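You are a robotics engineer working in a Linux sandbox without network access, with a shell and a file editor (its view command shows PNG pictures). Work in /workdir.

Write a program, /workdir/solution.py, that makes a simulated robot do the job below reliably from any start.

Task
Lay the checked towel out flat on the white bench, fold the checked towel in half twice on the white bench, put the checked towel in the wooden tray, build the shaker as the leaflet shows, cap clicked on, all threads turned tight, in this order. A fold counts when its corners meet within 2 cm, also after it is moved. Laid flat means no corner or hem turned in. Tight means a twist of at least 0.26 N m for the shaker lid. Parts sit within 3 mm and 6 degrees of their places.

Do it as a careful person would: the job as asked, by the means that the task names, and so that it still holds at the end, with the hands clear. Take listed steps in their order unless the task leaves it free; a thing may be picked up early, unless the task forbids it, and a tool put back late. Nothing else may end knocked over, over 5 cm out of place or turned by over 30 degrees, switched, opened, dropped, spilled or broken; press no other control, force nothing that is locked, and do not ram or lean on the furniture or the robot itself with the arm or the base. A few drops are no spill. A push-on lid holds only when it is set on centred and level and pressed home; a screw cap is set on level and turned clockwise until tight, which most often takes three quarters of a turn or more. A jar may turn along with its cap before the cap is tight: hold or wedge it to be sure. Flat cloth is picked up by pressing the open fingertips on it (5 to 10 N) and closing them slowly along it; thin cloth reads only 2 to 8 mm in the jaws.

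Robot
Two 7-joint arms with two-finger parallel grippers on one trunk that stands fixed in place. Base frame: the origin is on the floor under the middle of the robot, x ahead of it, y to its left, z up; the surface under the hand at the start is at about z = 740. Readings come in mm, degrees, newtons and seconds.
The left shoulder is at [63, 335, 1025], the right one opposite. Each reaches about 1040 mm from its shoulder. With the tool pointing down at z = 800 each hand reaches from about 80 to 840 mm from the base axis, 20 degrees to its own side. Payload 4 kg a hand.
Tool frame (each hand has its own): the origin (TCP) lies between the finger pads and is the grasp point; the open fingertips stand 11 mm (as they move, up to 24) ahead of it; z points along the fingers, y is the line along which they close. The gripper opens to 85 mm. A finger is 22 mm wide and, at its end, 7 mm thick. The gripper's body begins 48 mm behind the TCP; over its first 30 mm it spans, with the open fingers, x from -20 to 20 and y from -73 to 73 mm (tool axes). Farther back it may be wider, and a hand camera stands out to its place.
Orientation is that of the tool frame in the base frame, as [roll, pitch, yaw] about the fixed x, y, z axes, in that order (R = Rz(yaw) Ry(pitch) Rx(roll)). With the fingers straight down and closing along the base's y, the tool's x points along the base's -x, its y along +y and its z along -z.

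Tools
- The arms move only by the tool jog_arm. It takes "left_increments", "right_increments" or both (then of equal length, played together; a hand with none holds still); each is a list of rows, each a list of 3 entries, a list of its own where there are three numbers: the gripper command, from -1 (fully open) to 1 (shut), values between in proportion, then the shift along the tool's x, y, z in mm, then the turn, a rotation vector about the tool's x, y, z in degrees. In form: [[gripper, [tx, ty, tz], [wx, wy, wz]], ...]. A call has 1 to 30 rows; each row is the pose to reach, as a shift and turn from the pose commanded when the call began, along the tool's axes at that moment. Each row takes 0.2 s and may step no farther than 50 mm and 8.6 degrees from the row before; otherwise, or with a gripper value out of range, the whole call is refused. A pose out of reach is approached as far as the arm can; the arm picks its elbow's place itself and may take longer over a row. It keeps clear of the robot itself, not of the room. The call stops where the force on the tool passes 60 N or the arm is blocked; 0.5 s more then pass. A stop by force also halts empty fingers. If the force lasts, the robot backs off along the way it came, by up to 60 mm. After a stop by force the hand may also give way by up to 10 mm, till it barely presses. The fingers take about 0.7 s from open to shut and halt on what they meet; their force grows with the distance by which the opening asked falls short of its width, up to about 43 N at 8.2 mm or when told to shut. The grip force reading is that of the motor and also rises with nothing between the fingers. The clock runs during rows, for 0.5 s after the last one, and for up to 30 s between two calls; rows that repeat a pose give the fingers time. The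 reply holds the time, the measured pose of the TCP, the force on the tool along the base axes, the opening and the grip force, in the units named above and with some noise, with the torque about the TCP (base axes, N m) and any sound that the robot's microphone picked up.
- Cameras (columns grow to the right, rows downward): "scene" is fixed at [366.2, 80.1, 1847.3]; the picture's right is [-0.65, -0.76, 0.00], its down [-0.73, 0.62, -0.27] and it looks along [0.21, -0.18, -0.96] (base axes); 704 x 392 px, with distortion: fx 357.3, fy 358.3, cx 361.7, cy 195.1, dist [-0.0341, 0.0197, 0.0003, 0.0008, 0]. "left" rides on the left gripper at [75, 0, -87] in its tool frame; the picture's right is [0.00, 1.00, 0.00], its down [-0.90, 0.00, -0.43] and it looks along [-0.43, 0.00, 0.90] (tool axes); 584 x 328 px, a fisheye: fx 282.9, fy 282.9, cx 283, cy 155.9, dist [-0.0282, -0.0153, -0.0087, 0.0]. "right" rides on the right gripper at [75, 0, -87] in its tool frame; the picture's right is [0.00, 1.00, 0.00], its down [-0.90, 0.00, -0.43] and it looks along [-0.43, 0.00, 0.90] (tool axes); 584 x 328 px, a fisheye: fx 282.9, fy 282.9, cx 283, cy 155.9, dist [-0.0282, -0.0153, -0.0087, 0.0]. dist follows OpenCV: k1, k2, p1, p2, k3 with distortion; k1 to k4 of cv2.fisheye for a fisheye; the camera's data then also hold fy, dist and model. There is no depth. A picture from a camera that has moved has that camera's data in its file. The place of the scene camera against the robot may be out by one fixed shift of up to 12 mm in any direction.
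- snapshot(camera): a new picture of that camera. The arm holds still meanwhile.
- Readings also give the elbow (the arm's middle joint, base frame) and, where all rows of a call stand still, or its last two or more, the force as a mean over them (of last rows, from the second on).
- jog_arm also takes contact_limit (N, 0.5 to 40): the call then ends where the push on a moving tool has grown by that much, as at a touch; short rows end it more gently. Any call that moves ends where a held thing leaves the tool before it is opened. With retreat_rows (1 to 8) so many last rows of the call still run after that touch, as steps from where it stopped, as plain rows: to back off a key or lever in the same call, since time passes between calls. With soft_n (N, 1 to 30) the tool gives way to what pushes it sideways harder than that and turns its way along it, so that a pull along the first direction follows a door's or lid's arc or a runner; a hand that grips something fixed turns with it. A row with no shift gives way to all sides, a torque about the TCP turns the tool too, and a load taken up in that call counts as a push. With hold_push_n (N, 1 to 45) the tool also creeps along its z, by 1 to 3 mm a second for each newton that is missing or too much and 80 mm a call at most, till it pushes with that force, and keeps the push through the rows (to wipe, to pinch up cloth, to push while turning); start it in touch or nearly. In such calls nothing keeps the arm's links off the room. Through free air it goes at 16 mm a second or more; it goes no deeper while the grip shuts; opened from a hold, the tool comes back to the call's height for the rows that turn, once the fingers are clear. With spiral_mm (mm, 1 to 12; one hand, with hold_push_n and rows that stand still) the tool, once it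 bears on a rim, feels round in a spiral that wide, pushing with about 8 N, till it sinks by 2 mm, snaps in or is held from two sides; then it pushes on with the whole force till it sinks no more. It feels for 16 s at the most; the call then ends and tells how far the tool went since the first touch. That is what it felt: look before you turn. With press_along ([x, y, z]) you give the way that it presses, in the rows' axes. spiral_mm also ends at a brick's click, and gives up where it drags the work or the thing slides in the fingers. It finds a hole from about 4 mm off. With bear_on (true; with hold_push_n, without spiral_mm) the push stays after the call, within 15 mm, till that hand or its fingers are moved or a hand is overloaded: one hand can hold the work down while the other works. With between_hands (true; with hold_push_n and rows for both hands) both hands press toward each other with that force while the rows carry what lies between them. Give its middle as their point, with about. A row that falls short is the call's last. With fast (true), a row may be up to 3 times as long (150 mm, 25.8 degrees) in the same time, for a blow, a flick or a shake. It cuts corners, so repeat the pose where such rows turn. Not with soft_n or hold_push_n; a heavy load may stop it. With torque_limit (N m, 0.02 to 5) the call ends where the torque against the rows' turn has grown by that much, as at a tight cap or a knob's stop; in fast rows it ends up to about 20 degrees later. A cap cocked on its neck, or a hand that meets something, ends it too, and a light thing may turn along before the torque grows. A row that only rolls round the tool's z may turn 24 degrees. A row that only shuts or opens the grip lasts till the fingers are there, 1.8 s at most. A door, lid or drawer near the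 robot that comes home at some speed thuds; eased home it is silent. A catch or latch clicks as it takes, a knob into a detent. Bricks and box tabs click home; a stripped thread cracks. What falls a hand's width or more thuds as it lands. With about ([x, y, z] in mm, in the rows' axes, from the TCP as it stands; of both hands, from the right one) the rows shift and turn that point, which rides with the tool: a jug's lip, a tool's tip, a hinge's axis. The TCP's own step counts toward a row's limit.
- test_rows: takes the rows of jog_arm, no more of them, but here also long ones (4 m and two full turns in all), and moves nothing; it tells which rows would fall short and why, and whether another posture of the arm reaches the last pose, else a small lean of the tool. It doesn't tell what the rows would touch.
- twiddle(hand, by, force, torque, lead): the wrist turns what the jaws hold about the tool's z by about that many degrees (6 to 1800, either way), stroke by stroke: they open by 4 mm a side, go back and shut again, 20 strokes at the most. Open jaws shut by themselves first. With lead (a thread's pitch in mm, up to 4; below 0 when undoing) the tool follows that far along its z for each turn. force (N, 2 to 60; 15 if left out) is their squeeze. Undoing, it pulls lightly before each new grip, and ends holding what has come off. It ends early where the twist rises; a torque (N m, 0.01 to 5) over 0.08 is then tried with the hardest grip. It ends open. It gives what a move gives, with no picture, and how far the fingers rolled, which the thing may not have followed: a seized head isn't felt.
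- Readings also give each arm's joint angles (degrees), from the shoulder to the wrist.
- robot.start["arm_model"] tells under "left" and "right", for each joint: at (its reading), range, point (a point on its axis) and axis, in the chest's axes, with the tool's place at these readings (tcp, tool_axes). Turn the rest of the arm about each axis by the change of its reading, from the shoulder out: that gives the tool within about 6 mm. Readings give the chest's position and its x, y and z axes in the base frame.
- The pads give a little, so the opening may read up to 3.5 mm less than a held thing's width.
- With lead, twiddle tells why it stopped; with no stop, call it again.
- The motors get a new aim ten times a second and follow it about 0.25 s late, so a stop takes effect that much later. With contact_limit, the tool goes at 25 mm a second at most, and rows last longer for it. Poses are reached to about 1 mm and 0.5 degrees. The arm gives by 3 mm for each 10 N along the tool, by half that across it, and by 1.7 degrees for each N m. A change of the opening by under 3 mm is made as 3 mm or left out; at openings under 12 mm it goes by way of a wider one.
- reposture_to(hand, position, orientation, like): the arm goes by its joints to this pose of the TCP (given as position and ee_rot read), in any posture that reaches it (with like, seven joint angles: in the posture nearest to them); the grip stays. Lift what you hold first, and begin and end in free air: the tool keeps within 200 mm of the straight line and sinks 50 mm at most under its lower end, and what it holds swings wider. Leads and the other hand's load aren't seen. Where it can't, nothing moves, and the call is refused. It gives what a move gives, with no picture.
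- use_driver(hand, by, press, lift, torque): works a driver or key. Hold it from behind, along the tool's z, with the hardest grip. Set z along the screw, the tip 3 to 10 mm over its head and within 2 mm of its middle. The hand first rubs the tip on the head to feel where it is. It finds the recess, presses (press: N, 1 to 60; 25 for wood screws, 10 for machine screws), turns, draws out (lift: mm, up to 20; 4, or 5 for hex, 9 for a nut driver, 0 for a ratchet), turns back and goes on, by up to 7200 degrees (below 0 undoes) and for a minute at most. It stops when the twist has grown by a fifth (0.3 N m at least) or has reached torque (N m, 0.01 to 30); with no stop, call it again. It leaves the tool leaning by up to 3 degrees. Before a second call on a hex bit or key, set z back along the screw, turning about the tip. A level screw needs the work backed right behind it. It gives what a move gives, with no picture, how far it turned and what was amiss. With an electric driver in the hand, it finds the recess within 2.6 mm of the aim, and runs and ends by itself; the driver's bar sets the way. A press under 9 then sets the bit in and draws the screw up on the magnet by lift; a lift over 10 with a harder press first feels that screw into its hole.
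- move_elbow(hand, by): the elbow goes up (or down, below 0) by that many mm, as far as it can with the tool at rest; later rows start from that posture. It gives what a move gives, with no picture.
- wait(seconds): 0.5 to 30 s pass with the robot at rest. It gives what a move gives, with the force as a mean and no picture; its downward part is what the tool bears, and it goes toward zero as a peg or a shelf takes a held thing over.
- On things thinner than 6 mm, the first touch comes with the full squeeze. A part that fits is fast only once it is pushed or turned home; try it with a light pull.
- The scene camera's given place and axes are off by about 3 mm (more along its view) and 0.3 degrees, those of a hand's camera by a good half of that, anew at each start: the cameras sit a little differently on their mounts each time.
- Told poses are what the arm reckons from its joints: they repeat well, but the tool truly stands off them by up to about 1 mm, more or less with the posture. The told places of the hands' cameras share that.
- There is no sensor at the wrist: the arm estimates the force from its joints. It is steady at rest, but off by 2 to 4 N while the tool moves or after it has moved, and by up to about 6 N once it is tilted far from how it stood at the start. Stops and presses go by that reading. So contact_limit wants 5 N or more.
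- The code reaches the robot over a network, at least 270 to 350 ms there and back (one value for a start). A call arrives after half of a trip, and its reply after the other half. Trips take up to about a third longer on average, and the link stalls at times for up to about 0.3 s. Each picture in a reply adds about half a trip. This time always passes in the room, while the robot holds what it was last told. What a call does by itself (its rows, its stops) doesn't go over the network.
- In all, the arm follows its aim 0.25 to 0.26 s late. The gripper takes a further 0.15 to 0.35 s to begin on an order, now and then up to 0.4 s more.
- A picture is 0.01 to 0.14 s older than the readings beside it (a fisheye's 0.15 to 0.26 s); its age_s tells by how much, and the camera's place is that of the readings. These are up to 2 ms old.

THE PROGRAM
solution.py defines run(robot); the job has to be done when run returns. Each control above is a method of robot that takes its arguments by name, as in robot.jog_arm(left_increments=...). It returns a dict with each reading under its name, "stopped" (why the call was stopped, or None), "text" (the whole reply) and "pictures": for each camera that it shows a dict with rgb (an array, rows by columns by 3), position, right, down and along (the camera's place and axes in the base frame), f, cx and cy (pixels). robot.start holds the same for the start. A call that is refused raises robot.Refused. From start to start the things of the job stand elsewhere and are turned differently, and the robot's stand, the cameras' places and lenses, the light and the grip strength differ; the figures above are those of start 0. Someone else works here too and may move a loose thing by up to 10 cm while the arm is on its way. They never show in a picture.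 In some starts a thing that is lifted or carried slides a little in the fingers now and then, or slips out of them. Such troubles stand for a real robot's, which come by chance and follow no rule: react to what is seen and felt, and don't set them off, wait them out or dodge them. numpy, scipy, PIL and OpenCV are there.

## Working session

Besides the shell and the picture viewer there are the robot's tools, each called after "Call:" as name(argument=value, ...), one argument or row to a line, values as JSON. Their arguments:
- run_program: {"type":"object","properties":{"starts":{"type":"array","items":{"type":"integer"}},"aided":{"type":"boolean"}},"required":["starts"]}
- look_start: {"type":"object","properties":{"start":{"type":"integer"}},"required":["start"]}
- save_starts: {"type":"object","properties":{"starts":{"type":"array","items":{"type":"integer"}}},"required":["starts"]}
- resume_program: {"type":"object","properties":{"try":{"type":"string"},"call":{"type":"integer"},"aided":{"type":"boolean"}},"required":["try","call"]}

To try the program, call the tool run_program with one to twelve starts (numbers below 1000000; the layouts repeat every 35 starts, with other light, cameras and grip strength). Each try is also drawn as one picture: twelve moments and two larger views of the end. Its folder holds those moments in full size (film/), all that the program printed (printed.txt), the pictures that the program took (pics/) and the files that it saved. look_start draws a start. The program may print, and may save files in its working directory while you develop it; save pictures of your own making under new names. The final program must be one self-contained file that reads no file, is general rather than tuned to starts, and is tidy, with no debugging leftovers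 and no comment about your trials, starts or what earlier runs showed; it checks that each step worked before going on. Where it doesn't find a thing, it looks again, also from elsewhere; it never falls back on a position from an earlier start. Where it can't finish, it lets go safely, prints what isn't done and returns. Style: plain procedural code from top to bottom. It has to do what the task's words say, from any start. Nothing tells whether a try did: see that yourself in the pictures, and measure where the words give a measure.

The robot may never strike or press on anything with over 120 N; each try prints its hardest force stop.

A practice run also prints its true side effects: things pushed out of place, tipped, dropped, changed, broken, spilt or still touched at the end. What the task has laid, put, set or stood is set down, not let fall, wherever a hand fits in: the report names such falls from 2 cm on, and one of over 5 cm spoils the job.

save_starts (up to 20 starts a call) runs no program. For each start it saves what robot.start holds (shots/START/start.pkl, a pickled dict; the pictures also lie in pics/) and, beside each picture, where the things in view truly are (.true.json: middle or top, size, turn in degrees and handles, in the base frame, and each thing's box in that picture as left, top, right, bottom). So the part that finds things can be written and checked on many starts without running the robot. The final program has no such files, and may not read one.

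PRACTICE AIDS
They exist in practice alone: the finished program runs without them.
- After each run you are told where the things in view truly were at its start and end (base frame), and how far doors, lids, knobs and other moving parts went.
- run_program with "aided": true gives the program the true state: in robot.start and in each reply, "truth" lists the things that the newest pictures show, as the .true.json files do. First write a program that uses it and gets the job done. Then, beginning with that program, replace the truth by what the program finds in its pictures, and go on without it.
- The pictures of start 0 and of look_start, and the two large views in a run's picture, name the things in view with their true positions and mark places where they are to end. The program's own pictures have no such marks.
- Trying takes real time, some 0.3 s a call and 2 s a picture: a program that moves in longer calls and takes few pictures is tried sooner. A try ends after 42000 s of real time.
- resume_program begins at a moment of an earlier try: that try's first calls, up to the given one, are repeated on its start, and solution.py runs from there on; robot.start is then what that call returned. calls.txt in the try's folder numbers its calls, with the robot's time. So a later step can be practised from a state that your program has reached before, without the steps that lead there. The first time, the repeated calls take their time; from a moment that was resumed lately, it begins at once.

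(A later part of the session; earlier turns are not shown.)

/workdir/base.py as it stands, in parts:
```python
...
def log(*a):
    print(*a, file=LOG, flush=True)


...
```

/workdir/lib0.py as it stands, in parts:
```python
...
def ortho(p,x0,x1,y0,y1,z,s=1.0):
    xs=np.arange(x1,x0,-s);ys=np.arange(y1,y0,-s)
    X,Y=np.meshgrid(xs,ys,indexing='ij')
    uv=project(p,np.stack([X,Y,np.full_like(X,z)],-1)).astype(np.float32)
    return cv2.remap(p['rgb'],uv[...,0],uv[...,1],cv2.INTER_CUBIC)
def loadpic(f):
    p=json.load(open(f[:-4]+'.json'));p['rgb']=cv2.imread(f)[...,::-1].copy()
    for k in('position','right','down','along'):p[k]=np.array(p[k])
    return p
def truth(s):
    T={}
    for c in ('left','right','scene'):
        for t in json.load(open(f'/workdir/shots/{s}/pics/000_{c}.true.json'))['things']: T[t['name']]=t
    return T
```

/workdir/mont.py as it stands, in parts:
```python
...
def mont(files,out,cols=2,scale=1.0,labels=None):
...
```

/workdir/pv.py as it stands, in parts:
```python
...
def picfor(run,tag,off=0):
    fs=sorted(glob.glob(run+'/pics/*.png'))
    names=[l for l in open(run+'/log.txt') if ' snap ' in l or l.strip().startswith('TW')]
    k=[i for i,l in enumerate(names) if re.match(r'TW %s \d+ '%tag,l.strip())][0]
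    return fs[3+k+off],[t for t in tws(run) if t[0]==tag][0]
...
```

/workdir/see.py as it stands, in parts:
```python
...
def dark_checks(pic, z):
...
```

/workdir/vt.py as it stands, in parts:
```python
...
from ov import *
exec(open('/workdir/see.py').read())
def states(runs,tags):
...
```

```bash
cd /workdir; cat t7.py; cat lib0.py pv.py mont.py lg.sh; sed -n 1,200p t18.py | grep -n "def " 
```

```text
def lay(o):
    L=o+[0,-181];R=o+[0,-469]
    carry({'left':straight(np.r_[L+[-230,0],1215],0),'right':straight(np.r_[R+[-230,0],1215],0)},28)
    tw('hang','scene')
    carry({'left':straight(np.r_[L+[-300,0],1200]),'right':straight(np.r_[R+[-300,0],1200])},8)
    carry({'left':straight(np.r_[L+[-290,0],1165]),'right':straight(np.r_[R+[-290,0],1165])},6)
    tw('touch','scene')
    carry({'left':straight(np.r_[L+[60,0],790]),'right':straight(np.r_[R+[60,0],790])},24)
    carry({'left':straight(np.r_[L+[90,0],770]),'right':straight(np.r_[R+[90,0],770])},6)
    tw('laid','scene')
    let_go(['left','right'],40)


def fold(o):
    T=tw('flat','scene')
    A,B,C,D=T[:,:2]
    u=unit(D+C-A-B);v=unit(D+A-B-C)
    nip('left',D-u*10-v*18,yaw_for(v,0),(45,55))
    nip('right',C-u*10+v*18,yaw_for(v,0),(45,55))
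    tw('f1 pinched','left');tw('','right')
    carry({'left':arch(np.r_[A+u*10-v*18,772],150),'right':arch(np.r_[B+u*10+v*18,772],150)},28)
    tw('f1 held','left');tw('','right')
    let_go(['left','right'],45)
    tw('f1','left');tw('','right')
    park('left');park('right')
    tw('f1','scene')


def towel(v):
    A,B,C,D=np.array(tru('checked towel')['own_corners'])[:,:2]
    o=A+[333,167];Q=o+[-165,-478];P=o+[-80,-172];U=o+[63,-483]
    D1=o+[105,-169]
    tidy()
    if v in 'XY':
        h=unit(A-B);n=np.array([-h[1],h[0]]);n*=np.sign(n@(Q-B))
        c=B+h*75+n*14
        out=unit(mirror(B,A,Q)-B)
        nip('right',c,yaw_for(h,-50))
        carry({'right':arch(np.r_[c+out*120,775],45)},12)
        let_go(['right'])
        D=tw('predrag','right')[3,:2]
        park('right')
        out=unit(D1-D)
        nip('left',D+out*15,yaw_for(out,-50),(32,38,44))
        tw('D pinched','left')
    if v=='X':
        move('left',pos('left')+[0,0,25])
        C=tw('','scene')[2,:2]
        h=unit(D-C)
        nip('right',C+h*20+np.array([h[1],-h[0]])*8,yaw_for(h,50),(40,50))
        tw('C pinched','right')
        lay(o)
    if v=='Y':
        carry({'left':arch(np.r_[D1-out*15,772],100)},20)
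        let_go(['left'])
        A,B,C,D=tw('D out','left')[:,:2]
        v_=unit(D-C);u=np.array([v_[1],-v_[0]])
        nip('left',D-u*10-v_*18,yaw_for(v_,0),(45,55))
        nip('right',C-u*10+v_*18,yaw_for(v_,0),(45,55))
        tw('pinched','right')
        lay(o)
    if v=='M':
        nip('left',o+[-125,-182],0,(45,55))
        nip('right',o+[-125,-468],0,(45,55))
        L=o+[0,-182];R=o+[0,-468]
        carry({'left':straight(np.r_[L+[-125,0],1040]),'right':straight(np.r_[R+[-125,0],1040])},20)
        tw('hang','scene')
        carry({'left':straight(np.r_[L+[-15,0],1000]),'right':straight(np.r_[R+[-15,0],1000])},8)
        carry({'left':straight(np.r_[L+[-260,0],772]),'right':straight(np.r_[R+[-260,0],772])},20)
        let_go(['left','right'],45)
        tw('laid','left');tw('','right')
    park('left');park('right')
    if v in 'XY': fold(o)
    else: tw('end','scene')


def where(name,cam='scene'):
    S['n']+=1
    t=tru(name,S['robot'].snapshot(camera=cam)) or tru(name,S['robot'].start)
    log('   AT',name,t['centre'],t['tilt'],t['yaw'],t['foot_top_z'])
    return t


def grip(hand,g):
    play({hand:[(pos(hand),rot(hand),g)]})


def lower(hand,z,limit=6,step=2.0):
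    return move(hand,np.r_[pos(hand)[:2],z],step=step,contact_limit=limit)


def fetch(name,g,tip,size,twice=True,yaw=0):
    c=np.array(where(name)['centre'])
    go('right',np.r_[c[:2],960],down(yaw),g)
    t=where(name,'right');c=np.array(t['centre'])
    z=t['foot_top_z'][0]+tip+tip_reach(size)
    move('right',np.r_[c[:2],z+40]);move('right',np.r_[c[:2],z],step=12)
    grip('right',0)
    move('right',np.r_[c[:2],960])
    snap('right')


def shaker(v):
    b=np.array(tru('white bench')['top'])[:2]
    W=b+[-10,-215]
    tidy()
    t=where('shaker bottle');c=np.array(t['centre'])
    go('right',np.r_[c[:2],960],down(0),85)
    move('right',np.r_[c[:2],t['foot_top_z'][1]-42],step=20)
    grip('right',0)
    move('right',pos('right')+[0,0,70])
    move('right',np.r_[W,pos('right')[2]],step=30)
    move('right',np.r_[W,856],step=20);lower('right',840)
    a=-85
    r=rotv(heading(a-90)*60)@down(a+180)
    p=np.r_[W-heading(a)[:2]*6,812]
    repose('left',p-r[:,2]*110+[0,0,40],r)
    move('left',p-r[:,2]*70,r,85);move('left',p,r,step=15)
    grip('right',85);grip('left',0)
    move('right',np.r_[W,960]);snap('left')
    W=np.array(where('shaker bottle','right')['centre'])[:2]
    fetch('wire mixing ball',60,8,38)
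    move('right',np.r_[W,960],step=30);snap('right')
    move('right',np.r_[W,892+tip_reach(38)],step=12);grip('right',48)
    note(S['robot'].wait(seconds=1.0),['right'])
    move('right',np.r_[W,980]);where('wire mixing ball','right')
    fetch('strainer',20,22,8)
    move('right',np.r_[W,960],step=30);snap('right')
    move('right',np.r_[W,940],step=12);lower('right',900)
    snap('right');grip('right',17)
    move('right',np.r_[W,980]);where('strainer','right')
    fetch('carry ring',80,1,60,yaw=0)
    move('right',np.r_[W,960],step=30);snap('right')
    move('right',np.r_[W+[v,0],922],step=12);lower('right',875)
    if v: play({'right':[(pos('right'),rot('right'),0)]*3},hold_push_n=10,spiral_mm=5);lower('right',875)
    snap('right');grip('right',72)
    move('right',np.r_[W,980]);where('carry ring','right')
    fetch('shaker lid',80,5,60)
    move('right',np.r_[W,960],step=30);snap('right')
    move('right',np.r_[W+[v,0],925],step=12);lower('right',880)
    if v: play({'right':[(pos('right'),rot('right'),0)]*3},hold_push_n=10,spiral_mm=5)
    where('shaker lid','right')
    for k in range(2):
        note(S['robot'].twiddle(hand='right',by=720,force=20,torque=0.35,lead=3),['right','left'])
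        where('shaker lid','right')
    move('right',np.r_[W,990],g=80);snap('right')
    fetch('spout cap',45,6,27)
    move('right',np.r_[W,975],step=30);snap('right')
    top=where('shaker lid')['foot_top_z'][1]
    move('right',np.r_[W+[v,0],top+35],step=12);lower('right',top)
    play({'right':[(pos('right'),rot('right'),0)]*5},hold_push_n=35,**({'spiral_mm':5} if v else {}))
    where('spout cap','right')
    grip('right',45);move('right',np.r_[W,1000]);where('spout cap','right')
    grip('left',85);move('left',pos('left')-rot('left')[:,2]*110);snap('left')


def main(robot):
    v={48:'X',1:'X',2:'Y',13:'Y',118:'M',9:0,24:2.5}[which(robot)]
    towel(v) if isinstance(v,str) else shaker(v)
import numpy as np,cv2,json,pickle
def project(p,X):
    X=np.asarray(X,float);d=X-np.asarray(p['position'])
    x=d@np.asarray(p['right']);y=d@np.asarray(p['down']);z=d@np.asarray(p['along'])
    k=p['dist']
    if p['model']=='fisheye':
        r=np.hypot(x,y)+1e-9;t=np.arctan2(r,z);td=t*(1+k[0]*t**2+k[1]*t**4+k[2]*t**6+k[3]*t**8)
        td=np.where(t>1.35,9,td)
        u=td*x/r;v=td*y/r
    else:
        a=x/z;b=y/z;r2=a*a+b*b;s=1+k[0]*r2+k[1]*r2**2+k[4]*r2**3
        u=a*s+2*k[2]*a*b+k[3]*(r2+2*a*a);v=b*s+k[2]*(r2+2*b*b)+2*k[3]*a*b
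    return np.stack([p['cx']+p['f']*u,p['cy']+p['fy']*v],-1)
def ortho(p,x0,x1,y0,y1,z,s=1.0):
    xs=np.arange(x1,x0,-s);ys=np.arange(y1,y0,-s)
    X,Y=np.meshgrid(xs,ys,indexing='ij')
    uv=project(p,np.stack([X,Y,np.full_like(X,z)],-1)).astype(np.float32)
    return cv2.remap(p['rgb'],uv[...,0],uv[...,1],cv2.INTER_CUBIC)
def loadpic(f):
    p=json.load(open(f[:-4]+'.json'));p['rgb']=cv2.imread(f)[...,::-1].copy()
    for k in('position','right','down','along'):p[k]=np.array(p[k])
    return p
def truth(s):
    T={}
    for c in ('left','right','scene'):
        for t in json.load(open(f'/workdir/shots/{s}/pics/000_{c}.true.json'))['things']: T[t['name']]=t
    return T
import sys,math;sys.path.insert(0,'/workdir')
from ov import *
def picfor(run,tag,off=0):
    fs=sorted(glob.glob(run+'/pics/*.png'))
    names=[l for l in open(run+'/log.txt') if ' snap ' in l or l.strip().startswith('TW')]
    k=[i for i,l in enumerate(names) if re.match(r'TW %s \d+ '%tag,l.strip())][0]
    return fs[3+k+off],[t for t in tws(run) if t[0]==tag][0]
def raw(run,tag,off=0):
    f,t=picfor(run,tag,off);im=cv2.imread(f);p=loadpic(f)
    for n,q in zip('ABCD',t[2]):
        uv=project(p,q);cv2.putText(im,n,(int(uv[0]),int(uv[1])),0,0.45,(0,0,255),1)
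    return im
def top(run,tag,off=0,z=748,size=328):
    f,t=picfor(run,tag,off);p=loadpic(f);c=t[2].mean(0);x1=c[0]+280;y1=c[1]+220
    im=ortho(p,x1-size,x1,y1-size,y1,z,1.0)[...,::-1].copy()
    for n,q in zip('ABCD',t[2]):
        uv=(int(y1-q[1]),int(x1-q[0]));cv2.circle(im,uv,3,(0,0,255),1);cv2.putText(im,n,uv,0,0.45,(0,0,255),1)
    return im
import sys,cv2,numpy as np
def mont(files,out,cols=2,scale=1.0,labels=None):
    ims=[cv2.imread(f) if isinstance(f,str) else f for f in files]
    ims=[cv2.resize(i,None,fx=scale,fy=scale,interpolation=cv2.INTER_CUBIC if scale>1 else cv2.INTER_AREA) for i in ims]
    h=max(i.shape[0] for i in ims);w=max(i.shape[1] for i in ims)
    rows=(len(ims)+cols-1)//cols
    M=np.zeros((rows*h,cols*w,3),np.uint8)
    for k,i in enumerate(ims):
        r,c=divmod(k,cols);M[r*h:r*h+i.shape[0],c*w:c*w+i.shape[1]]=i
        if labels: cv2.putText(M,str(labels[k]),(c*w+4,r*h+16),0,0.5,(0,255,255),1)
    cv2.imwrite(out,M)
if __name__=='__main__':
    out=sys.argv[1];cols=int(sys.argv[2]);sc=float(sys.argv[3]);fs=sys.argv[4:]
    mont(fs,out,cols,sc,[f[-32:] for f in fs])
#!/bin/bash
# compact log view
sed -E 's/ M \[[^]]*\]//; s/ q \[[^]]*\]//; s/ el \[[^]]*\]//; s/stopped in row.*changed by.*/CONTACT/; s/ w[0-9]+ / /; s/, /,/g' $1/log.txt | grep -v '^repose' | grep -v '>> CONTACT' | grep -v ' snap ' | grep -v '>> hardest' | grep -v '>> stops so far' | cut -c1-${2:-200}
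1:def scoop(h, p, yaw, inward, g0, inset, thick, push=6, share=0.5):
2:    def at(g, lead=0):
16:def rod():
23:def side_pose(h, t, phi):
30:def by_finger(t, r, g, side):
34:def corner_grip(x, y, bite):
51:def carry(knots, n):
64:def fold2(o, v, T, edge):
88:    def arc(h, a, b):
91:        def f(s, t0):
115:def stow(o, v, T, c):
128:    def bez(s, _):
143:def main(robot):
```

```bash
cd /workdir; ls shots/0 shots/0/pics; cat shots/0/pics/000_scene.true.json | head -c 5000; ls runs | tr '\n' ' '
```

```text
shots/0:
pics
start.pkl

shots/0/pics:
000_left.json
000_left.png
000_left.true.json
000_right.json
000_right.png
000_right.true.json
000_scene.json
000_scene.png
000_scene.true.json
{"time_s": 0.0, "things": [{"name": "checked towel", "centre": [554.0, -120.0, 743.0], "corners": [[743.0, -273.0, 755.0], [600.0, 38.0, 748.0], [347.0, 43.0, 744.0], [515.0, -268.0, 749.0]], "top_z": 762.0, "own_corners": [[347.0, 43.0, 744.0], [586.0, -129.0, 743.0], [723.0, -298.0, 741.0], [488.0, -103.0, 742.0]], "lies_open": 0.57, "box": [345, 135, 417, 292]}, {"name": "white bench", "top": [680.0, 210.0, 740.0], "size": [1360.0, 680.0], "yaw": -90.0}, {"name": "linen tray", "top": [576.0, 215.0, 746.0], "size": [208.0, 278.0], "yaw": -75.0}, {"name": "shaker bottle", "centre": [656.0, -438.0, 823.0], "size": [58.0, 58.0, 150.0], "yaw": -16.0, "tilt": 0, "foot_top_z": [748.0, 898.0], "box": [417, 94, 443, 133]}, {"name": "wire mixing ball", "centre": [441.0, -326.0, 768.0], "size": [38.0, 38.0, 38.0], "yaw": -88.0, "tilt": 0, "foot_top_z": [749.0, 787.0], "box": [442, 184, 453, 196]}, {"name": "strainer", "centre": [531.0, -323.0, 767.0], "size": [52.0, 49.0, 39.0], "yaw": -88.0, "tilt": 0, "foot_top_z": [748.0, 787.0], "box": [419, 162, 436, 178]}, {"name": "carry ring", "centre":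 [533.0, -407.0, 752.0], "size": [60.0, 87.0, 8.0], "yaw": -88.0, "tilt": 0, "foot_top_z": [748.0, 756.0], "box": [434, 146, 448, 161]}, {"name": "shaker lid", "centre": [409.0, -460.0, 764.0], "size": [60.0, 60.0, 38.0], "yaw": -154.0, "tilt": 10, "foot_top_z": [738.0, 789.0], "box": [473, 163, 493, 183]}, {"name": "spout cap", "centre": [663.0, -356.0, 758.0], "size": [27.0, 27.0, 20.0], "yaw": 114.0, "tilt": 0, "foot_top_z": [748.0, 768.0], "box": [403, 132, 411, 142]}, {"name": "grey draining board", "centre": [533.0, -365.0, 746.0], "size": [160.0, 270.0, 13.0], "yaw": -88.0, "tilt": 0, "foot_top_z": [740.0, 753.0], "box": [391, 127, 478, 209]}, {"name": "wooden tray", "centre": [576.0, 215.0, 752.0], "size": [220.0, 290.0, 25.0], "yaw": -75.0, "tilt": 0, "foot_top_z": [740.0, 765.0], "box": [226, 215, 344, 330]}]}003_start1 004_start1 005_start1 006_start0 006_start1 006_start3 006_start6 007_start0 007_start1 007_start13 007_start2 009_start118 009_start13 009_start153 009_start188 009_start223 009_start48 009_start83 010_start1 010_start13 010_start2 010_start48 011_start1 011_start118 011_start13 011_start2 011_start24 011_start48 011_start9 012_start0 012_start1 012_start2 012_start27 012_start48 012_start9 013_start0 013_start1 013_start2 013_start27 013_start48 013_start9 014_start0 014_start1 014_start2 014_start20 014_start24 014_start27 014_start9 015_start20 016_start20 017_start0 018_start0 018_start1 018_start11 018_start12 018_start16 018_start2 018_start20 018_start24 018_start27 018_start5 018_start7 018_start9 019_start0 019_start1 019_start12 019_start24 019_start9 020_start0 020_start1 020_start11 020_start12 020_start16 020_start2 020_start20 020_start24 020_start27 020_start5 020_start7 020_start9 021_start0 021_start20 021_start27 021_start9 022_start0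 022_start1 022_start11 022_start2 022_start20 022_start24 022_start27 022_start5 022_start7 022_start9 023_start0 023_start1 023_start11 023_start12 023_start16 023_start2 023_start20 023_start24 023_start27 023_start5 023_start7 023_start9 024_start0 024_start1 024_start11 024_start12 024_start17 024_start2 024_start20 024_start24 024_start27 024_start5 024_start7 024_start9 025_start0 025_start1 025_start11 025_start12 025_start14 025_start17 025_start2 025_start20 025_start24 025_start27 025_start7 025_start9 
```

View /workdir/start0/pics/000_scene.png

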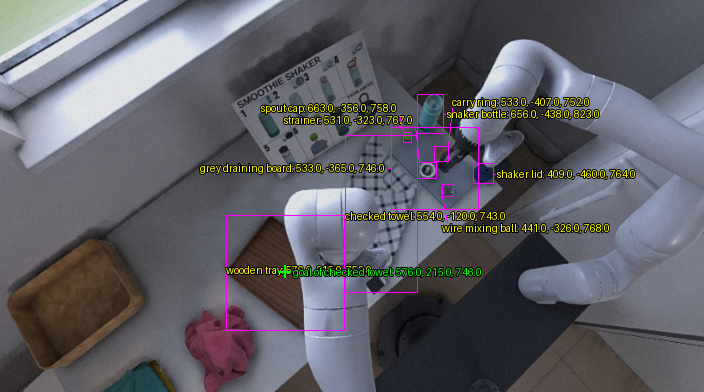

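```bash
cd /workdir; cat sm2.py ov.py; sed -n 64,154p t18.py
```

```text
import sys,re,json,numpy as np,itertools
for run in sys.argv[1:]:
    print('==',run[-9:],end=' ')
    for l in open(run+'/log.txt'):
        m=re.match(r'\s+TW (.*) (\d+) (\[\[.*\]\]) (\S+) (\S+)',l)
        if m:
            T=np.array(json.loads(m[3]));d=lambda i,j,n=2:','.join('%d'%v for v in(T[i]-T[j])[:n])
            if m[1]=='flat': print('flat',m[4],*['%d'%np.linalg.norm(T[i]-T[j]) for i,j in((0,1),(3,2),(0,3),(1,2))],end='; ')
            elif m[1] in('f1',): print('f1 AD',d(0,3),'BC',d(1,2),end='')
            elif m[1] in('c shut','f2 dragged'): print('\n  ',m[1],'AD',d(0,3,3),'z',T[0][2],'AB',d(0,1),'BC',d(1,2),end='')
            elif m[1] in('f2 laid','f2 open','f2 wiped','f2','t pinched','t laid','stowed'): print('\n  ',m[1],'A-C',d(0,2,3),'D-C',d(3,2,3),'B-C',d(1,2),'max %d'%max(np.linalg.norm(a-b) for a,b in itertools.combinations(T,2)),end='')
        elif 'NIP scoop' in l or 'NIP corner' in l: print(' [',*l.split()[1:3],']',end='')
        elif 'base moved' in l: print(' moved',*[round(float(x)) for x in re.findall(r'-?\d+\.\d*',l)],end='')
        elif re.search('stopped|meet|Refus|Error',l): print('\n    !!',l.strip()[-90:],end='')
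    print()
import sys,glob,cv2,re,json,numpy as np,os
from lib0 import *
from mont import mont
def tws(run):
    out=[];k=0
    for l in open(run+'/log.txt'):
        m=re.match(r'\s+TW (.*) (\d+) (\[\[.*\]\]) (\S+) (\S+)',l)
        if m: out.append((m[1],int(m[2]),np.array(json.loads(m[3])),float(m[4])))
    return out
def both(fl,fr,x0,x1,y0,y1,s,z=742):
    a=ortho(loadpic(fl),x0,x1,y0,y1,z,s);b=ortho(loadpic(fr),x0,x1,y0,y1,z,s)
    h=a.shape[1]//2
    a[:,h:]=b[:,h:]
    return a[...,::-1].copy()
def pairs(run):
    fs=sorted(glob.glob(run+'/pics/*.png'));o=[]
    for a,b in zip(fs,fs[1:]):
        if a.endswith('left.png') and b.endswith('right.png') and int(os.path.basename(b)[:3])==int(os.path.basename(a)[:3])+1: o.append((a,b))
    return o
if __name__=='__main__':
    tag=sys.argv[1];ims=[];lab=[]
    for run in sys.argv[2:]:
        T=[t for t in tws(run) if t[0] in('start','l1','flat','f1')]
        for t,(a,b) in zip(T,pairs(run)):
            if t[0]!=tag: continue
            c=t[2].mean(0);s=1.2
            x1=c[0]+280;y1=c[1]+220
            im=both(a,b,c[0]-280,x1,c[1]-220,y1,s)
            for n,p in zip('ABCD',t[2]):
                q=(int((y1-p[1])/s),int((x1-p[0])/s));cv2.circle(im,q,4,(0,0,255),1);cv2.putText(im,n,(q[0]+5,q[1]),0,0.5,(0,0,255),1)
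            ims.append(im);lab.append(run[-9:]+' %.2f'%t[3])
    mont(ims,'/tmp/m.png',3,1.0,lab)
def fold2(o, v, T, edge):
    A, B, C, D = T
    p, u, w, width = rod()
    RL, RR = p + w * 156, p - w * 156
    yl = max(A[1], D[1]); nr = (B + C) / 2; bite = v['bite']
    move('right', np.r_[max(p[0], 380), p[1] - 160, 1000])
    corner_grip(edge - 15, yl, bite)
    tw('c shut', 'left')
    repose('right', np.r_[p - w * 60, 930], down(0))
    e = unit(RL - [A[0], yl]); n = np.array([e[1], -e[0]])
    g0, inset, thick, share = v['sc']
    for k in range(3):
        if scoop('right', RL - e * 13 + n * 12 * k, yaw_for(n, 0), n, g0, inset, thick * (k == 0), 7, share): break
        let_go(['right'], g0, 40)
    tw('f2 pinched', 'right')
    if min(gap('left'), gap('right')) < 0.5: raise RuntimeError('no grip')
    dx = max(edge + 25, 330) - (edge - 28); dy = v['dy']
    tl, tr = tip('left'), tip('right')
    inl = {'left': bite, 'right': RL[1] - tr[1] + 2}
    go = lambda d, a, b: (lambda s, t0: (t0 + np.array(d) * [s, s, min(1, 3 * s)], a + (b - a) * s))
    carry({'left': go([dx, dy - 12, 40], -28, -28), 'right': go([dx, dy - 12, 40], 0, -20)}, 12)
    T = tw('f2 dragged', 'left')[:, :2]; snap('right')
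    nr2 = (T[1] + T[2]) / 2
    ends = {'left': np.r_[nr2[0] + 13 - v['ox'], nr2[1] + bite - v['over'], 751], 'right': np.r_[tip('right')[0] + nr2[0] + 13 - v['ox'] - tip('left')[0], RR[1] + nr2[1] - nr[1] + inl['right'] - v['over'], 768]}
    def arc(h, a, b):
        to, m = ends[h], (ends[h] + tip(h)) / 2
        p0 = -28 if h == 'left' else -20
        def f(s, t0):
            k = a + (b - a) * s
            return m + (m - to) * math.cos(math.pi * k) + UP * v['h'] * (m[1] - to[1]) * math.sin(math.pi * k), p0 + (v['lean'] - p0) * k
        return f
    carry({h: arc(h, 0, 1) for h in H}, 22)
    tw('f2 laid', 'left'); snap('right')
    paths = {}
    for h in H:
        t, r = tip(h), rot(h)
        paths[h] = [by_finger(t + [0, -g * 0.9, 0], r, g, -1) for g in (13, 13, 20, 28, 36, 44, 44)]
        P = paths[h][-1][0]
        paths[h] += [(P + [0, 4 * k * (k > 2), 14 * k], side_pose(h, P + [0, 4 * k * (k > 2), 14 * k - 22], v['lean'] * (1 - k / 6)), 44) for k in range(1, 7)]
    play(paths)
    c = np.array([nr2[0] + 113, nr2[1] + 78])
    up = {h: pos(h) + [0, 60, 80] for h in H}
    glide({h: (up[h], lean(h, up[h], 0)) for h in H})
    move('right', np.r_[up['right'][0], o[1] - 520, 1000], down(0))
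    q = np.r_[c + [-10, 40], 960]
    move('left', q, lean('left', q, 0), 60)
    T = tw('f2', 'left')
    S['pics'] = [S['shot']['pictures']['left']] * 2
    return T[:, :2], c


def stow(o, v, T, c):
    t = tru('linen tray', S['shot']) or tru('linen tray', S['robot'].start)
    mask, pts = towel_mask(S['pics'], c, 750)
    x = c[0] + v['sx']
    ys = [pts[i, np.flatnonzero(mask[i])[-1], 1] for i in range(mask.shape[0]) if mask[i].any() and abs(pts[i, 0, 0] - x) < 30]
    sp = np.array([x, np.median(ys)]); log('   >> spine', sp, c)
    for k in range(2):
        if scoop('left', sp - [0, 10 * k], 0, np.array([0, -1.]), v['in2'] + 18, v['in2'], v['th2'], 6): break
        let_go(['left'], 50, 40)
    tw('t pinched', 'left')
    d = heading(t['yaw'] + 180)[:2]; tc = np.array(t['top'][:2]); yaw = t['yaw'] + 90
    end = tc + d * (tip('left')[1] - c[1] + 5) + heading(yaw)[:2] * v['sx']
    t0 = tip('left')[:2]
    def bez(s, _):
        k = np.linalg.norm(end - t0) / 3
        q = (1 - s) ** 3 * t0 + 3 * s * (1 - s) ** 2 * (t0 + [0, k * 0.5]) + 3 * s * s * (1 - s) * (end - d * k * 1.8) + s ** 3 * end
        return np.r_[q, 748 + (v['z'] - 748) * min(1, s * 6, (1 - s) * 5 + 0.2)]
    sweep({'left': lambda s, t: bez(s / 2, t)}, 12, {'left': yaw}, {'left': Z0})
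    tw('t half', 'left')
    sweep({'left': lambda s, t: bez(0.5 + s / 2, t)}, 12)
    tw('t laid', 'left')
    t, r = tip('left'), rot('left')
    play({'left': [by_finger(t + np.r_[d, 0] * g * 0.7, r, g, 1) for g in (13, 13, 22, 31, 40, 40)]})
    move('left', pos('left') + 60 * UP, step=15)
    move('left', np.r_[tc - [20, 0], 990], down(0), 85)
    tw('stowed', 'left')


def main(robot):
    S1, S2, S3 = (48, 42, 2, 0.5), (44, 42, 0, 0), (44, 34, 2, 0.5)
    V = lambda sc, bite, dy, h, over, lean, in2, th2, z, sx: dict(hem=(20, 46), un=0, hang=28, sc=sc, bite=bite, dy=dy, h=h, over=over, ox=0, lean=lean, in2=in2, th2=th2, z=z, sx=sx)
    v = {0: V(S1, 28, 70, 0.75, 4, 25, 30, 3, 790, 0), 9: V(S2, 28, 70, 0.75, 4, 25, 24, 3, 790, -30), 24: V(S3, 28, 70, 0.75, 4, 15, 38, 3, 790, -30),
         20: V(S1, 28, 70, 0.65, 4, 25, 30, 5, 800, -30), 11: V(S2, 24, 70, 0.75, 4, 25, 38, 5, 790, 0), 7: V(S3, 24, 70, 0.65, 4, 25, 24, 5, 800, 0),
         27: V(S1, 28, 70, 0.75, 4, 15, 30, 3, 800, -55), 1: V(S2, 32, 70, 0.75, 4, 25, 30, 1, 790, -30), 12: V(S3, 32, 70, 0.85, 4, 25, 38, 3, 800, -55),
         2: V(S1, 28, 80, 0.75, 4, 15, 24, 1, 790, 0), 5: V(S2, 28, 70, 0.85, 4, 20, 30, 3, 790, 30), 17: V(S3, 28, 70, 0.75, 4, 25, 30, 3, 810, 0)}[which(robot)]
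    o = np.array(tru('white bench')['top'][:2])
    T, edge = unfold(o, v)
    T = fold1(o, v, T, edge)
    T, c = fold2(o, v, T, edge)
    stow(o, v, T, c)
```

```bash
cd /workdir; for r in runs/023_* runs/024_* runs/025_*; do echo "$r $(grep -E 'NIP scoop' $r/log.txt | awk '{printf "%s ",$3}')"; done > /tmp/g.txt
python - <<'E'
import re,glob,ast,numpy as np
for r in sorted(glob.glob('runs/02[345]_*')):
    L=open(r+'/log.txt').read().split('\n');out=[];on=False
    for l in L:
        l=l.strip()
        m=re.match(r'TW (f2|t pinched|t half|t laid|stowed) \d+ (\[\[.*\]\])',l)
        if m:
            T=np.array(ast.literal_eval(m[2]));on=True
            d=T-T[1]
            out.append(m[1][-4:]+' '+' '.join('%d,%d'%tuple(d[k,:2]) for k in (2,3,0)))
        if on and l.startswith('NIP'): out.append('g'+l.split()[2])
    if out: print(r[5:],' | '.join(out))
E
```

```text
023_start0 f2 -3,-6 7,-49 0,-39 | g[(4.0, | ched -3,-6 19,-44 15,-32 | half -3,-6 27,-40 23,-30 | laid -3,-1 36,-15 27,-6 | owed -2,-1 37,-19 27,-8
023_start1 f2 1,-4 12,71 10,57 | g[(3.8, | ched 2,-7 18,69 16,58 | half 0,-7 27,64 23,50 | laid 2,-4 23,74 19,64 | owed 2,-4 21,70 16,63
023_start27 f2 1,-6 62,133 40,132 | g[(7.7, | ched 0,-7 81,122 56,110 | half 1,-1 92,61 75,55 | laid 2,3 68,136 45,131 | owed 2,3 59,143 39,138
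023_start9 f2 1,-6 22,22 21,16 | g[(3.1, | ched 2,-4 21,38 22,29 | half 1,-2 29,34 24,31 | laid 1,9 23,-19 16,33 | owed 1,9 24,-20 15,29
024_start0 f2 1,-8 -4,-17 3,53 | g3.6 | ched 1,-8 -4,-15 -1,72 | half 0,-8 -5,-13 6,50 | laid -1,-3 -5,-7 -24,22 | owed -1,-2 -5,-7 -25,22
024_start1 f2 1,-8 -12,-17 -4,-15 | g2.1 | ched 1,-8 -10,-13 -10,15 | half 1,-5 5,-95 34,-90 | laid -9,-5 126,-42 163,-33 | owed -10,-5 111,-44 148,-39
024_start11 f2 3,-3 9,-3 25,2 | g2.8 | ched 3,-1 18,15 18,72 | half 3,-2 19,17 21,55 | laid 2,3 10,30 9,86 | owed 2,3 9,30 9,86
024_start12 f2 1,-7 -7,-39 -12,-27 | g3.4 | ched 1,-7 -5,-41 -17,-18 | half -1,-4 -18,-22 -10,8 | laid 2,3 -3,-10 -4,10 | owed 1,2 -2,-9 -1,8
024_start17 f2 0,-6 -5,-10 1,-7 | g3.3 | ched 0,-6 -6,-9 -7,1 | half -1,-5 -8,-7 -8,5 | laid -1,-4 -6,-7 -13,3 | owed -1,-3 -6,-6 -12,3
024_start2 f2 2,-7 -5,-20 -5,-12 | g0.0 | g0.8 | ched 2,-7 -5,-27 -11,-22
024_start20 f2 -1,-12 1,-10 6,-2 | g2.0 | ched -3,-13 2,-25 18,-3 | half 5,-28 26,-117 77,-53 | laid -1,-34 103,-98 147,-10 | owed 1,-35 102,-100 144,-3
024_start24 f2 1,-7 -2,-14 -3,-8 | g3.9 | ched 0,-7 -1,-14 -12,20 | half -2,-7 -5,-11 -1,45 | laid -3,4 -4,1 -12,51 | owed -3,4 -4,1 -12,51
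024_start27 f2 0,-6 6,40 0,51 | g5.1 | ched 1,-7 2,42 -2,67 | half -2,-6 22,27 24,37 | laid -3,0 -10,-2 -11,85 | owed -2,-1 -10,-3 -12,86
024_start5 f2 18,-12 2,-24 3,-3 | g2.0 | ched 19,-13 3,-28 3,-6 | half 17,-18 4,-40 -1,-22 | laid 16,-18 15,-64 14,-77 | owed 17,-18 15,-63 14,-76
024_start7 f2 2,-7 -3,-42 3,-9 | g2.1 | ched 2,-6 -3,-41 1,-8 | half 0,-4 -21,-36 -1,-5 | laid 0,-1 -16,-35 -3,6 | owed 0,0 -16,-34 -3,7
024_start9 f2 2,-6 -2,-37 -8,-10 | g2.0 | ched 2,-5 0,-37 -7,-9 | half 0,-6 -12,-37 -12,1 | laid -1,1 -9,-28 -16,12 | owed -1,2 -9,-28 -17,12
025_start0 f2 -7,-12 81,132 84,149 | g2.1 | ched -8,-12 86,128 98,130 | half -11,12 166,216 76,160 | laid -21,111 146,342 44,108 | owed -22,111 139,352 44,108
025_start11 f2 -2,-2 -9,-62 -3,-41 | g2.8 | ched -1,-1 -2,-64 -1,-45 | half 1,0 39,-78 44,-62 | laid 1,5 40,-50 45,-32 | owed 1,5 39,-50 42,-32
025_start12 f2 -79,-55 -288,-234 -249,-57
025_start14 f2 -5,-11 -4,-55 -4,-37 | g3.2 | ched -2,-11 9,-55 2,-31 | half -2,-14 53,-50 43,-27 | laid 0,-8 57,-30 38,-8 | owed 0,-9 57,-31 37,-8
025_start17 f2 -3,-2 -94,-196 -46,-191 | g0.0 | g1.2 | ched -22,0 -119,-171 -77,-177
025_start2 f2 -2,-9 -1,-35 7,-23 | g2.5 | ched 0,-9 5,-36 13,-22 | half -3,-12 37,-46 49,-34 | laid -1,-8 46,-28 53,-5 | owed -1,-8 46,-29 49,-6
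025_start20 f2 -6,-6 -6,-18 -9,-12 | g2.0 | ched -5,-6 -2,-17 -7,-8 | half -1,-6 27,-24 26,-13 | laid 0,-2 30,-11 26,9 | owed 0,-2 30,-11 26,8
025_start24 f2 -5,-14 -1,-57 -9,-30 | g12.9 | ched -5,-13 1,-57 -1,-30 | half -2,-12 14,-61 16,-31 | laid 0,-8 27,-44 18,-5 | owed 0,-8 27,-45 18,-5
025_start27 f2 -5,-5 -14,-53 -12,-54 | g3.5 | ched -1,-7 2,-55 1,-49 | half 1,-7 62,-54 60,-49 | laid 0,3 65,-24 52,-14 | owed 0,4 64,-24 51,-13
025_start7 f2 -1,-7 1,-39 4,4 | g2.1 | ched -2,-6 2,-36 3,-7 | half -6,-8 36,-54 42,-28 | laid -5,-5 43,-41 43,-9 | owed -4,-6 43,-42 43,-10
025_start9 f2 -78,-128 -34,-229 89,-221
```

```bash
cd /workdir; python - <<'E'
from lib0 import *
import pickle
for s in range(35):
    T=truth(s);b=T['white bench']['top'];t=T.get('linen tray')
    f=lambda n:(tuple(int(T[n]['centre'][k]-b[k]) for k in (0,1))+(T[n]['tilt'],)) if n in T else None
    print(s,b[:2],'tray',t and (t['top'][:2],t['yaw']),*[f(n) for n in('shaker bottle','wire mixing ball','strainer','carry ring','shaker lid','spout cap')])
E
```

```text
0 [680.0, 210.0] tray ([576.0, 215.0], -75.0) (-24, -648, 0) (-239, -536, 0) (-149, -533, 0) (-147, -617, 0) (-271, -670, 10) (-17, -566, 0)
1 [730.0, 210.0] tray ([607.0, 223.0], -98.0) (-80, -608, 0) (-260, -528, 0) (-170, -528, 0) (-172, -612, 0) (-284, -652, 12) (18, -643, 0)
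2 [730.0, 110.0] tray ([698.0, 138.0], -99.0) (-62, -626, 0) (-260, -528, 0) (-170, -528, 0) (-172, -612, 0) (-303, -593, 0) (-258, -672, 0)
3 [730.0, 210.0] tray ([582.0, 166.0], -87.0) (-41, -631, 0) (-260, -528, 0) (-170, -528, 0) (-172, -612, 0) (-282, -654, 12) (-269, -453, 0)
4 [680.0, 210.0] tray ([584.0, 244.0], -79.0) (59, -580, 57) (-259, -624, 66) (-170, -528, 0) (-192, -637, 0) (-316, -628, 11) (-83, -628, 0)
5 [730.0, 160.0] tray ([548.0, 141.0], -89.0) (-80, -608, 0) (-329, -536, 0) (-170, -528, 0) (-172, -612, 0) (-268, -612, 0) (53, -595, 0)
6 [680.0, 210.0] tray ([570.0, 249.0], -93.0) (-27, -646, 0) (-236, -461, 0) (-157, -539, 0) (-156, -623, 0) (-263, -678, 17) (-72, -537, 0)
7 [680.0, 210.0] tray ([652.0, 212.0], -116.0) (-62, -599, 0) (-294, -542, 0) (-177, -529, 0) (-179, -613, 0) (-276, -612, 0) (-92, -530, 0)
8 [730.0, 210.0] tray ([602.0, 245.0], -100.0) (43, -634, 90) (-231, -544, 0) (38, -550, 0) (-172, -612, 0) (-313, -655, 9) (-93, -594, 0)
9 [630.0, 110.0] tray ([483.0, 143.0], -94.0) (-29, -617, 0) (-251, -525, 0) (-161, -525, 0) (-162, -609, 0) (-259, -609, 0) (-76, -525, 0)
10 [630.0, 210.0] tray ([560.0, 210.0], -70.0) (-61, -609, 0) (-260, -528, 0) (-170, -528, 0) (-172, -612, 0) (-308, -657, 9) (17, -566, 0)
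11 [630.0, 110.0] tray ([595.0, 62.0], -88.0) (-80, -561, 0) (-292, -563, 0) (-170, -528, 0) (-172, -612, 0) (-287, -655, 11) (33, -600, 0)
12 [680.0, 210.0] tray ([601.0, 196.0], -94.0) (12, -578, 0) (-250, -577, 0) (-163, -531, 0) (-113, -621, 0) (-258, -654, 0) (-334, -585, 0)
13 [630.0, 210.0] tray ([523.0, 216.0], -93.0) (77, -647, 90) (-260, -528, 0) (1, -575, 0) (-172, -612, 0) (-268, -612, 0) (-334, -683, 0)
14 [630.0, 210.0] tray ([490.0, 222.0], -84.0) (51, -663, 0) (-260, -528, 0) (-170, -528, 0) (63, -570, 0) (-321, -589, 11) (-267, -676, 0)
15 [730.0, 160.0] tray ([640.0, 185.0], -77.0) (-80, -608, 0) (26, -571, 0) (-170, -528, 0) (-172, -612, 0) (-286, -659, 11) (-85, -528, 0)
16 [680.0, 160.0] tray ([559.0, 119.0], -88.0) (-45, -629, 0) (-261, -528, 0) (-171, -527, 0) (-171, -611, 0) (-313, -653, 9) (-23, -566, 21)
17 [580.0, 110.0] tray ([469.0, 131.0], -78.0) (-85, -615, 0) (-265, -534, 0) (16, -612, 0) (-176, -619, 0) (-273, -618, 0) (48, -534, 0)
18 [730.0, 260.0] tray ([584.0, 286.0], -75.0) (18, -597, 0) (-262, -429, 0) (-168, -540, 0) (-139, -638, 0) (-280, -670, 13) (-83, -540, 0)
19 [680.0, 160.0] tray ([593.0, 160.0], -98.0) (-80, -608, 0) (-289, -447, 0) (-181, -590, 0) (27, -587, 0) (-268, -612, 0) (-85, -528, 0)
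20 [580.0, 160.0] tray ([465.0, 153.0], -93.0) (57, -613, 0) (-221, -563, 95) (-182, -535, 0) (-190, -618, 0) (-335, -652, 9) (-312, -554, 0)
21 [680.0, 160.0] tray ([576.0, 113.0], -93.0) (16, -605, 0) (-226, -635, 0) (-191, -544, 0) (-299, -631, 0) (-89, -618, 0) (-162, -678, 21)
22 [680.0, 160.0] tray ([575.0, 164.0], -91.0) (-80, -608, 0) (-260, -528, 0) (25, -567, 0) (-172, -612, 0) (-291, -611, 0) (-206, -543, 0)
23 [680.0, 110.0] tray ([622.0, 133.0], -85.0) (-47, -628, 0) (-260, -528, 0) (-170, -528, 0) (-151, -644, 0) (-264, -640, 0) (-332, -541, 0)
24 [630.0, 160.0] tray ([548.0, 128.0], -99.0) (-80, -608, 0) (-260, -528, 0) (17, -548, 0) (-163, -614, 0) (-255, -617, 0) (50, -627, 0)
25 [730.0, 160.0] tray ([691.0, 117.0], -90.0) (-69, -559, 0) (-256, -556, 0) (-170, -528, 0) (-172, -612, 0) (-295, -653, 10) (37, -589, 0)
26 [730.0, 160.0] tray ([629.0, 145.0], -72.0) (-83, -551, 0) (-258, -525, 0) (-168, -525, 0) (-172, -645, 0) (-308, -599, 16) (19, -554, 0)
27 [730.0, 260.0] tray ([641.0, 288.0], -82.0) (-84, -609, 0) (-266, -535, 0) (-176, -532, 0) (-175, -616, 0) (-326, -608, 11) (98, -618, 0)
28 [680.0, 160.0] tray ([634.0, 162.0], -85.0) (-38, -651, 0) (-244, -531, 0) (-155, -536, 0) (-146, -631, 0) (-257, -614, 0) (-45, -562, 0)
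29 [730.0, 260.0] tray ([630.0, 257.0], -111.0) (59, -568, 65) (-302, -540, 0) (-170, -528, 0) (-172, -612, 0) (-265, -658, 14) (81, -622, 0)
30 [580.0, 210.0] tray ([418.0, 215.0], -101.0) (-81, -628, 0) (-259, -443, 0) (4, -530, 0) (-165, -643, 0) (-268, -612, 0) (-186, -547, 0)
31 [680.0, 160.0] tray ([576.0, 198.0], -85.0) (-41, -615, 0) (-260, -528, 0) (-170, -528, 0) (-172, -612, 0) (-285, -661, 11) (-183, -676, 0)
32 [730.0, 260.0] tray ([579.0, 275.0], -90.0) (-84, -615, 0) (34, -571, 0) (-176, -537, 0) (-205, -635, 0) (-311, -649, 11) (-236, -545, 0)
33 [730.0, 110.0] tray ([586.0, 128.0], -101.0) (61, -546, 63) (-260, -528, 0) (-170, -528, 0) (-126, -614, 0) (-275, -658, 14) (14, -644, 0)
34 [730.0, 260.0] tray ([663.0, 295.0], -90.0) (-53, -591, 0) (-260, -528, 0) (-170, -528, 0) (-197, -654, 16) (-308, -625, 13) (-4, -652, 0)
```

```bash
cd /workdir; cat > /tmp/v.py <<'E'
import sys;sys.path.insert(0,'/workdir')
from pv import *
import math
exec(open('/workdir/see.py').read())
ims=[];lab=[]
for s in (0,11,2,20,24,7):
    run='runs/025_start%d'%s
    for off in (0,1):
        f,t=picfor(run,'f2 dragged',off);p=loadpic(f);c=(t[2][1]+t[2][2])/2
        x1=c[0]+290;y1=c[1]+160
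        im=ortho(p,x1-340,x1,y1-240,y1,744,1.0)[...,::-1].copy()
        for q in dark_checks(p,744): cv2.circle(im,(int(y1-q[1]),int(x1-q[0])),3,(0,255,0),1)
        for n,q in zip('BC',t[2][1:3]):
            uv=(int(y1-q[1]),int(x1-q[0]));cv2.circle(im,uv,3,(0,0,255),1);cv2.putText(im,n,uv,0,0.45,(0,0,255),1)
        ims.append(im);lab.append('%d %s'%(s,f[-9:-4]))
mont(ims,'/tmp/m.png',6,1.0,lab)
E
python /tmp/v.py; cat mock.py
```

```text
import sys,os,pickle,numpy as np,importlib.util,traceback
sys.path.insert(0,'/workdir')
from scipy.spatial.transform import Rotation as Rot
from lib0 import loadpic,truth
import ov
class Refused(Exception): pass
class Mock:
    Refused=Refused
    def __init__(s,start,m):
        s.m=m;s.start=pickle.load(open(f'/workdir/shots/{start}/start.pkl','rb'));s.r={k:v for k,v in s.start.items() if k not in('pictures','arm_model')}
        s.r['text']='';s.r['stopped']=None;s.start['truth']=s.r['truth']=list(truth(start).values());s.pics={};b=truth(start)['white bench']['top'];s.r['truth'].append(dict(name='shaker leaflet',centre=[b[0]+190,b[1]-300,850],yaw=-90))
    def ik(s,h):
        p=np.array(s.r[h+'_position']);r=Rot.from_euler('xyz',s.r[h+'_ee_rot'],degrees=True).as_matrix()
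        q,c=s.m.posture(h,p,r)
        if c>3: print('  reach?',h,np.round(p),round(c,1),np.round(q),traceback.extract_stack()[-4].name,traceback.extract_stack()[-5].name)
        s.r[h+'_joint angles']=list(q);s.r[h+'_elbow']=list(s.m.forward(h,q)[2][3])
    def out(s): return dict(s.r)
    def jog_arm(s,left_increments=None,right_increments=None,**kw):
        if left_increments and right_increments: assert len(left_increments)==len(right_increments)
        for h,rows in(('left',left_increments),('right',right_increments)):
            if not rows: continue
            assert len(rows)<=30
            p=np.array(s.r[h+'_position']);r=Rot.from_euler('xyz',s.r[h+'_ee_rot'],degrees=True)
            t0,w0=np.zeros(3),Rot.identity()
            for g,t,w in rows:
                W=Rot.from_rotvec(w,degrees=True);d=(w0.inv()*W).as_rotvec(degrees=True)
                k=3 if kw.get('fast') else 1
                if np.linalg.norm(t-t0)>50*k or np.linalg.norm(d)>(24 if np.hypot(*d[:2])<1e-3 else 8.6*k): print('  REFUSED',h,np.linalg.norm(t-t0),d,[f.name+str(f.lineno) for f in traceback.extract_stack()[-5:-1]])
                t0,w0=np.array(t),W
            s.r[h+'_position']=list(p+r.apply(t0));s.r[h+'_ee_rot']=list((r*w0).as_euler('xyz',degrees=True))
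            s.r[h+'_finger_gap']=max(4.0,(1-g)*42.5);s.r[h+'_finger_force']=30;s.ik(h)
        s.r['t']+=0.2*len(left_increments or right_increments)+0.9
        return s.out()
    def reposture_to(s,hand,position,orientation,like=None):
        if like is not None: s.r['t']+=1+np.abs(np.array(like)-s.r[hand+'_joint angles']).max()/20;s.r[hand+'_joint angles']=like
        s.r[hand+'_position']=position;s.r[hand+'_ee_rot']=orientation;s.ik(hand);return s.out()
    def move_elbow(s,**k): return s.out()
    def wait(s,**k): return s.out()
    def twiddle(s,**k): return s.out()
    def snapshot(s,camera): s.r['t']+=0.6;return dict(pictures={camera:s.pics.get(camera) or s.start['pictures'][camera]},truth=s.r['truth'])
if __name__=='__main__':
    run=os.path.abspath(sys.argv[1]);st=int(run.split('start')[-1])
    os.chdir('/tmp/w');sp=importlib.util.spec_from_file_location('m','/workdir/solution.py');m=importlib.util.module_from_spec(sp);sp.loader.exec_module(m)
    R=Mock(st,m);T=[t for t in ov.tws(run) if t[0] in('start','l1','flat','f1')];P=dict(zip([t[0] for t in T],zip(T,ov.pairs(run))))
    look=m.look
    def lk(c,tag,z=1000):
        if tag in P:
            t,(a,b)=P[tag];R.pics=dict(left=loadpic(a),right=loadpic(b))
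            for q in R.r['truth']:
                if q['name']=='checked towel': q['own_corners']=t[2].astype(float);q['lies_open']=t[3]
        return look(c,tag,z)
    m.look=lk
    if len(sys.argv)>2: m.which=lambda r:int(sys.argv[2])
    m.init(R);m.main(R);print('ok t',round(R.r['t']))
```

View /tmp/m.png

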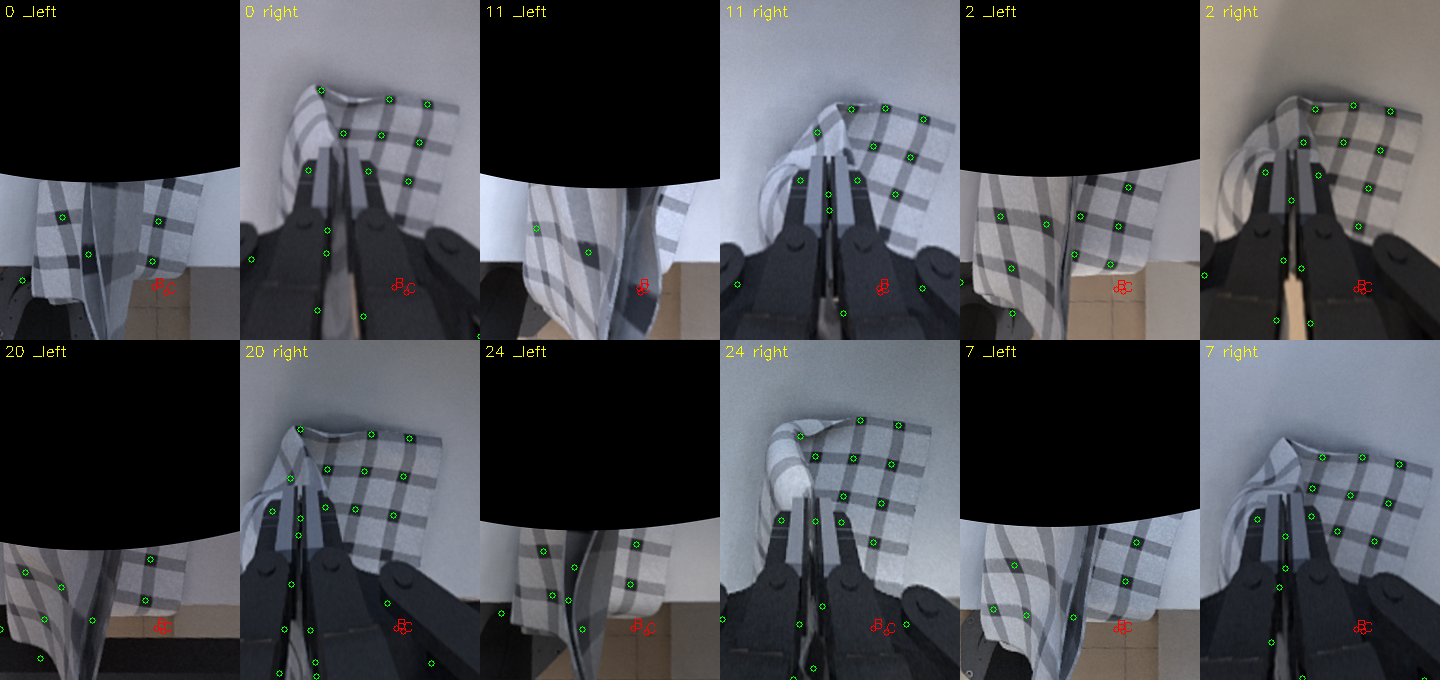

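```bash
cd /workdir; ls runs/011_start24/pics | grep png | tr '\n' ' '; cd runs/011_start24/pics; fs=$(ls *right.png *left.png | sort | tail -n +3); python /workdir/mont.py /tmp/m.png 4 0.7 $(echo $fs | cut -d' ' -f1-20)
```

```text
000_left.png 000_right.png 000_scene.png 006_scene.png 027_left.png 028_right.png 030_scene.png 032_right.png 039_right.png 041_right.png 047_right.png 049_scene.png 051_right.png 058_right.png 060_right.png 064_right.png 068_right.png 069_scene.png 071_right.png 077_right.png 080_right.png 087_right.png 090_right.png 091_scene.png 093_right.png 099_right.png 102_right.png 107_right.png 110_right.png 112_right.png 115_right.png 116_scene.png 118_right.png 123_right.png 126_right.png 127_scene.png 131_right.png 134_right.png 138_left.png 
```

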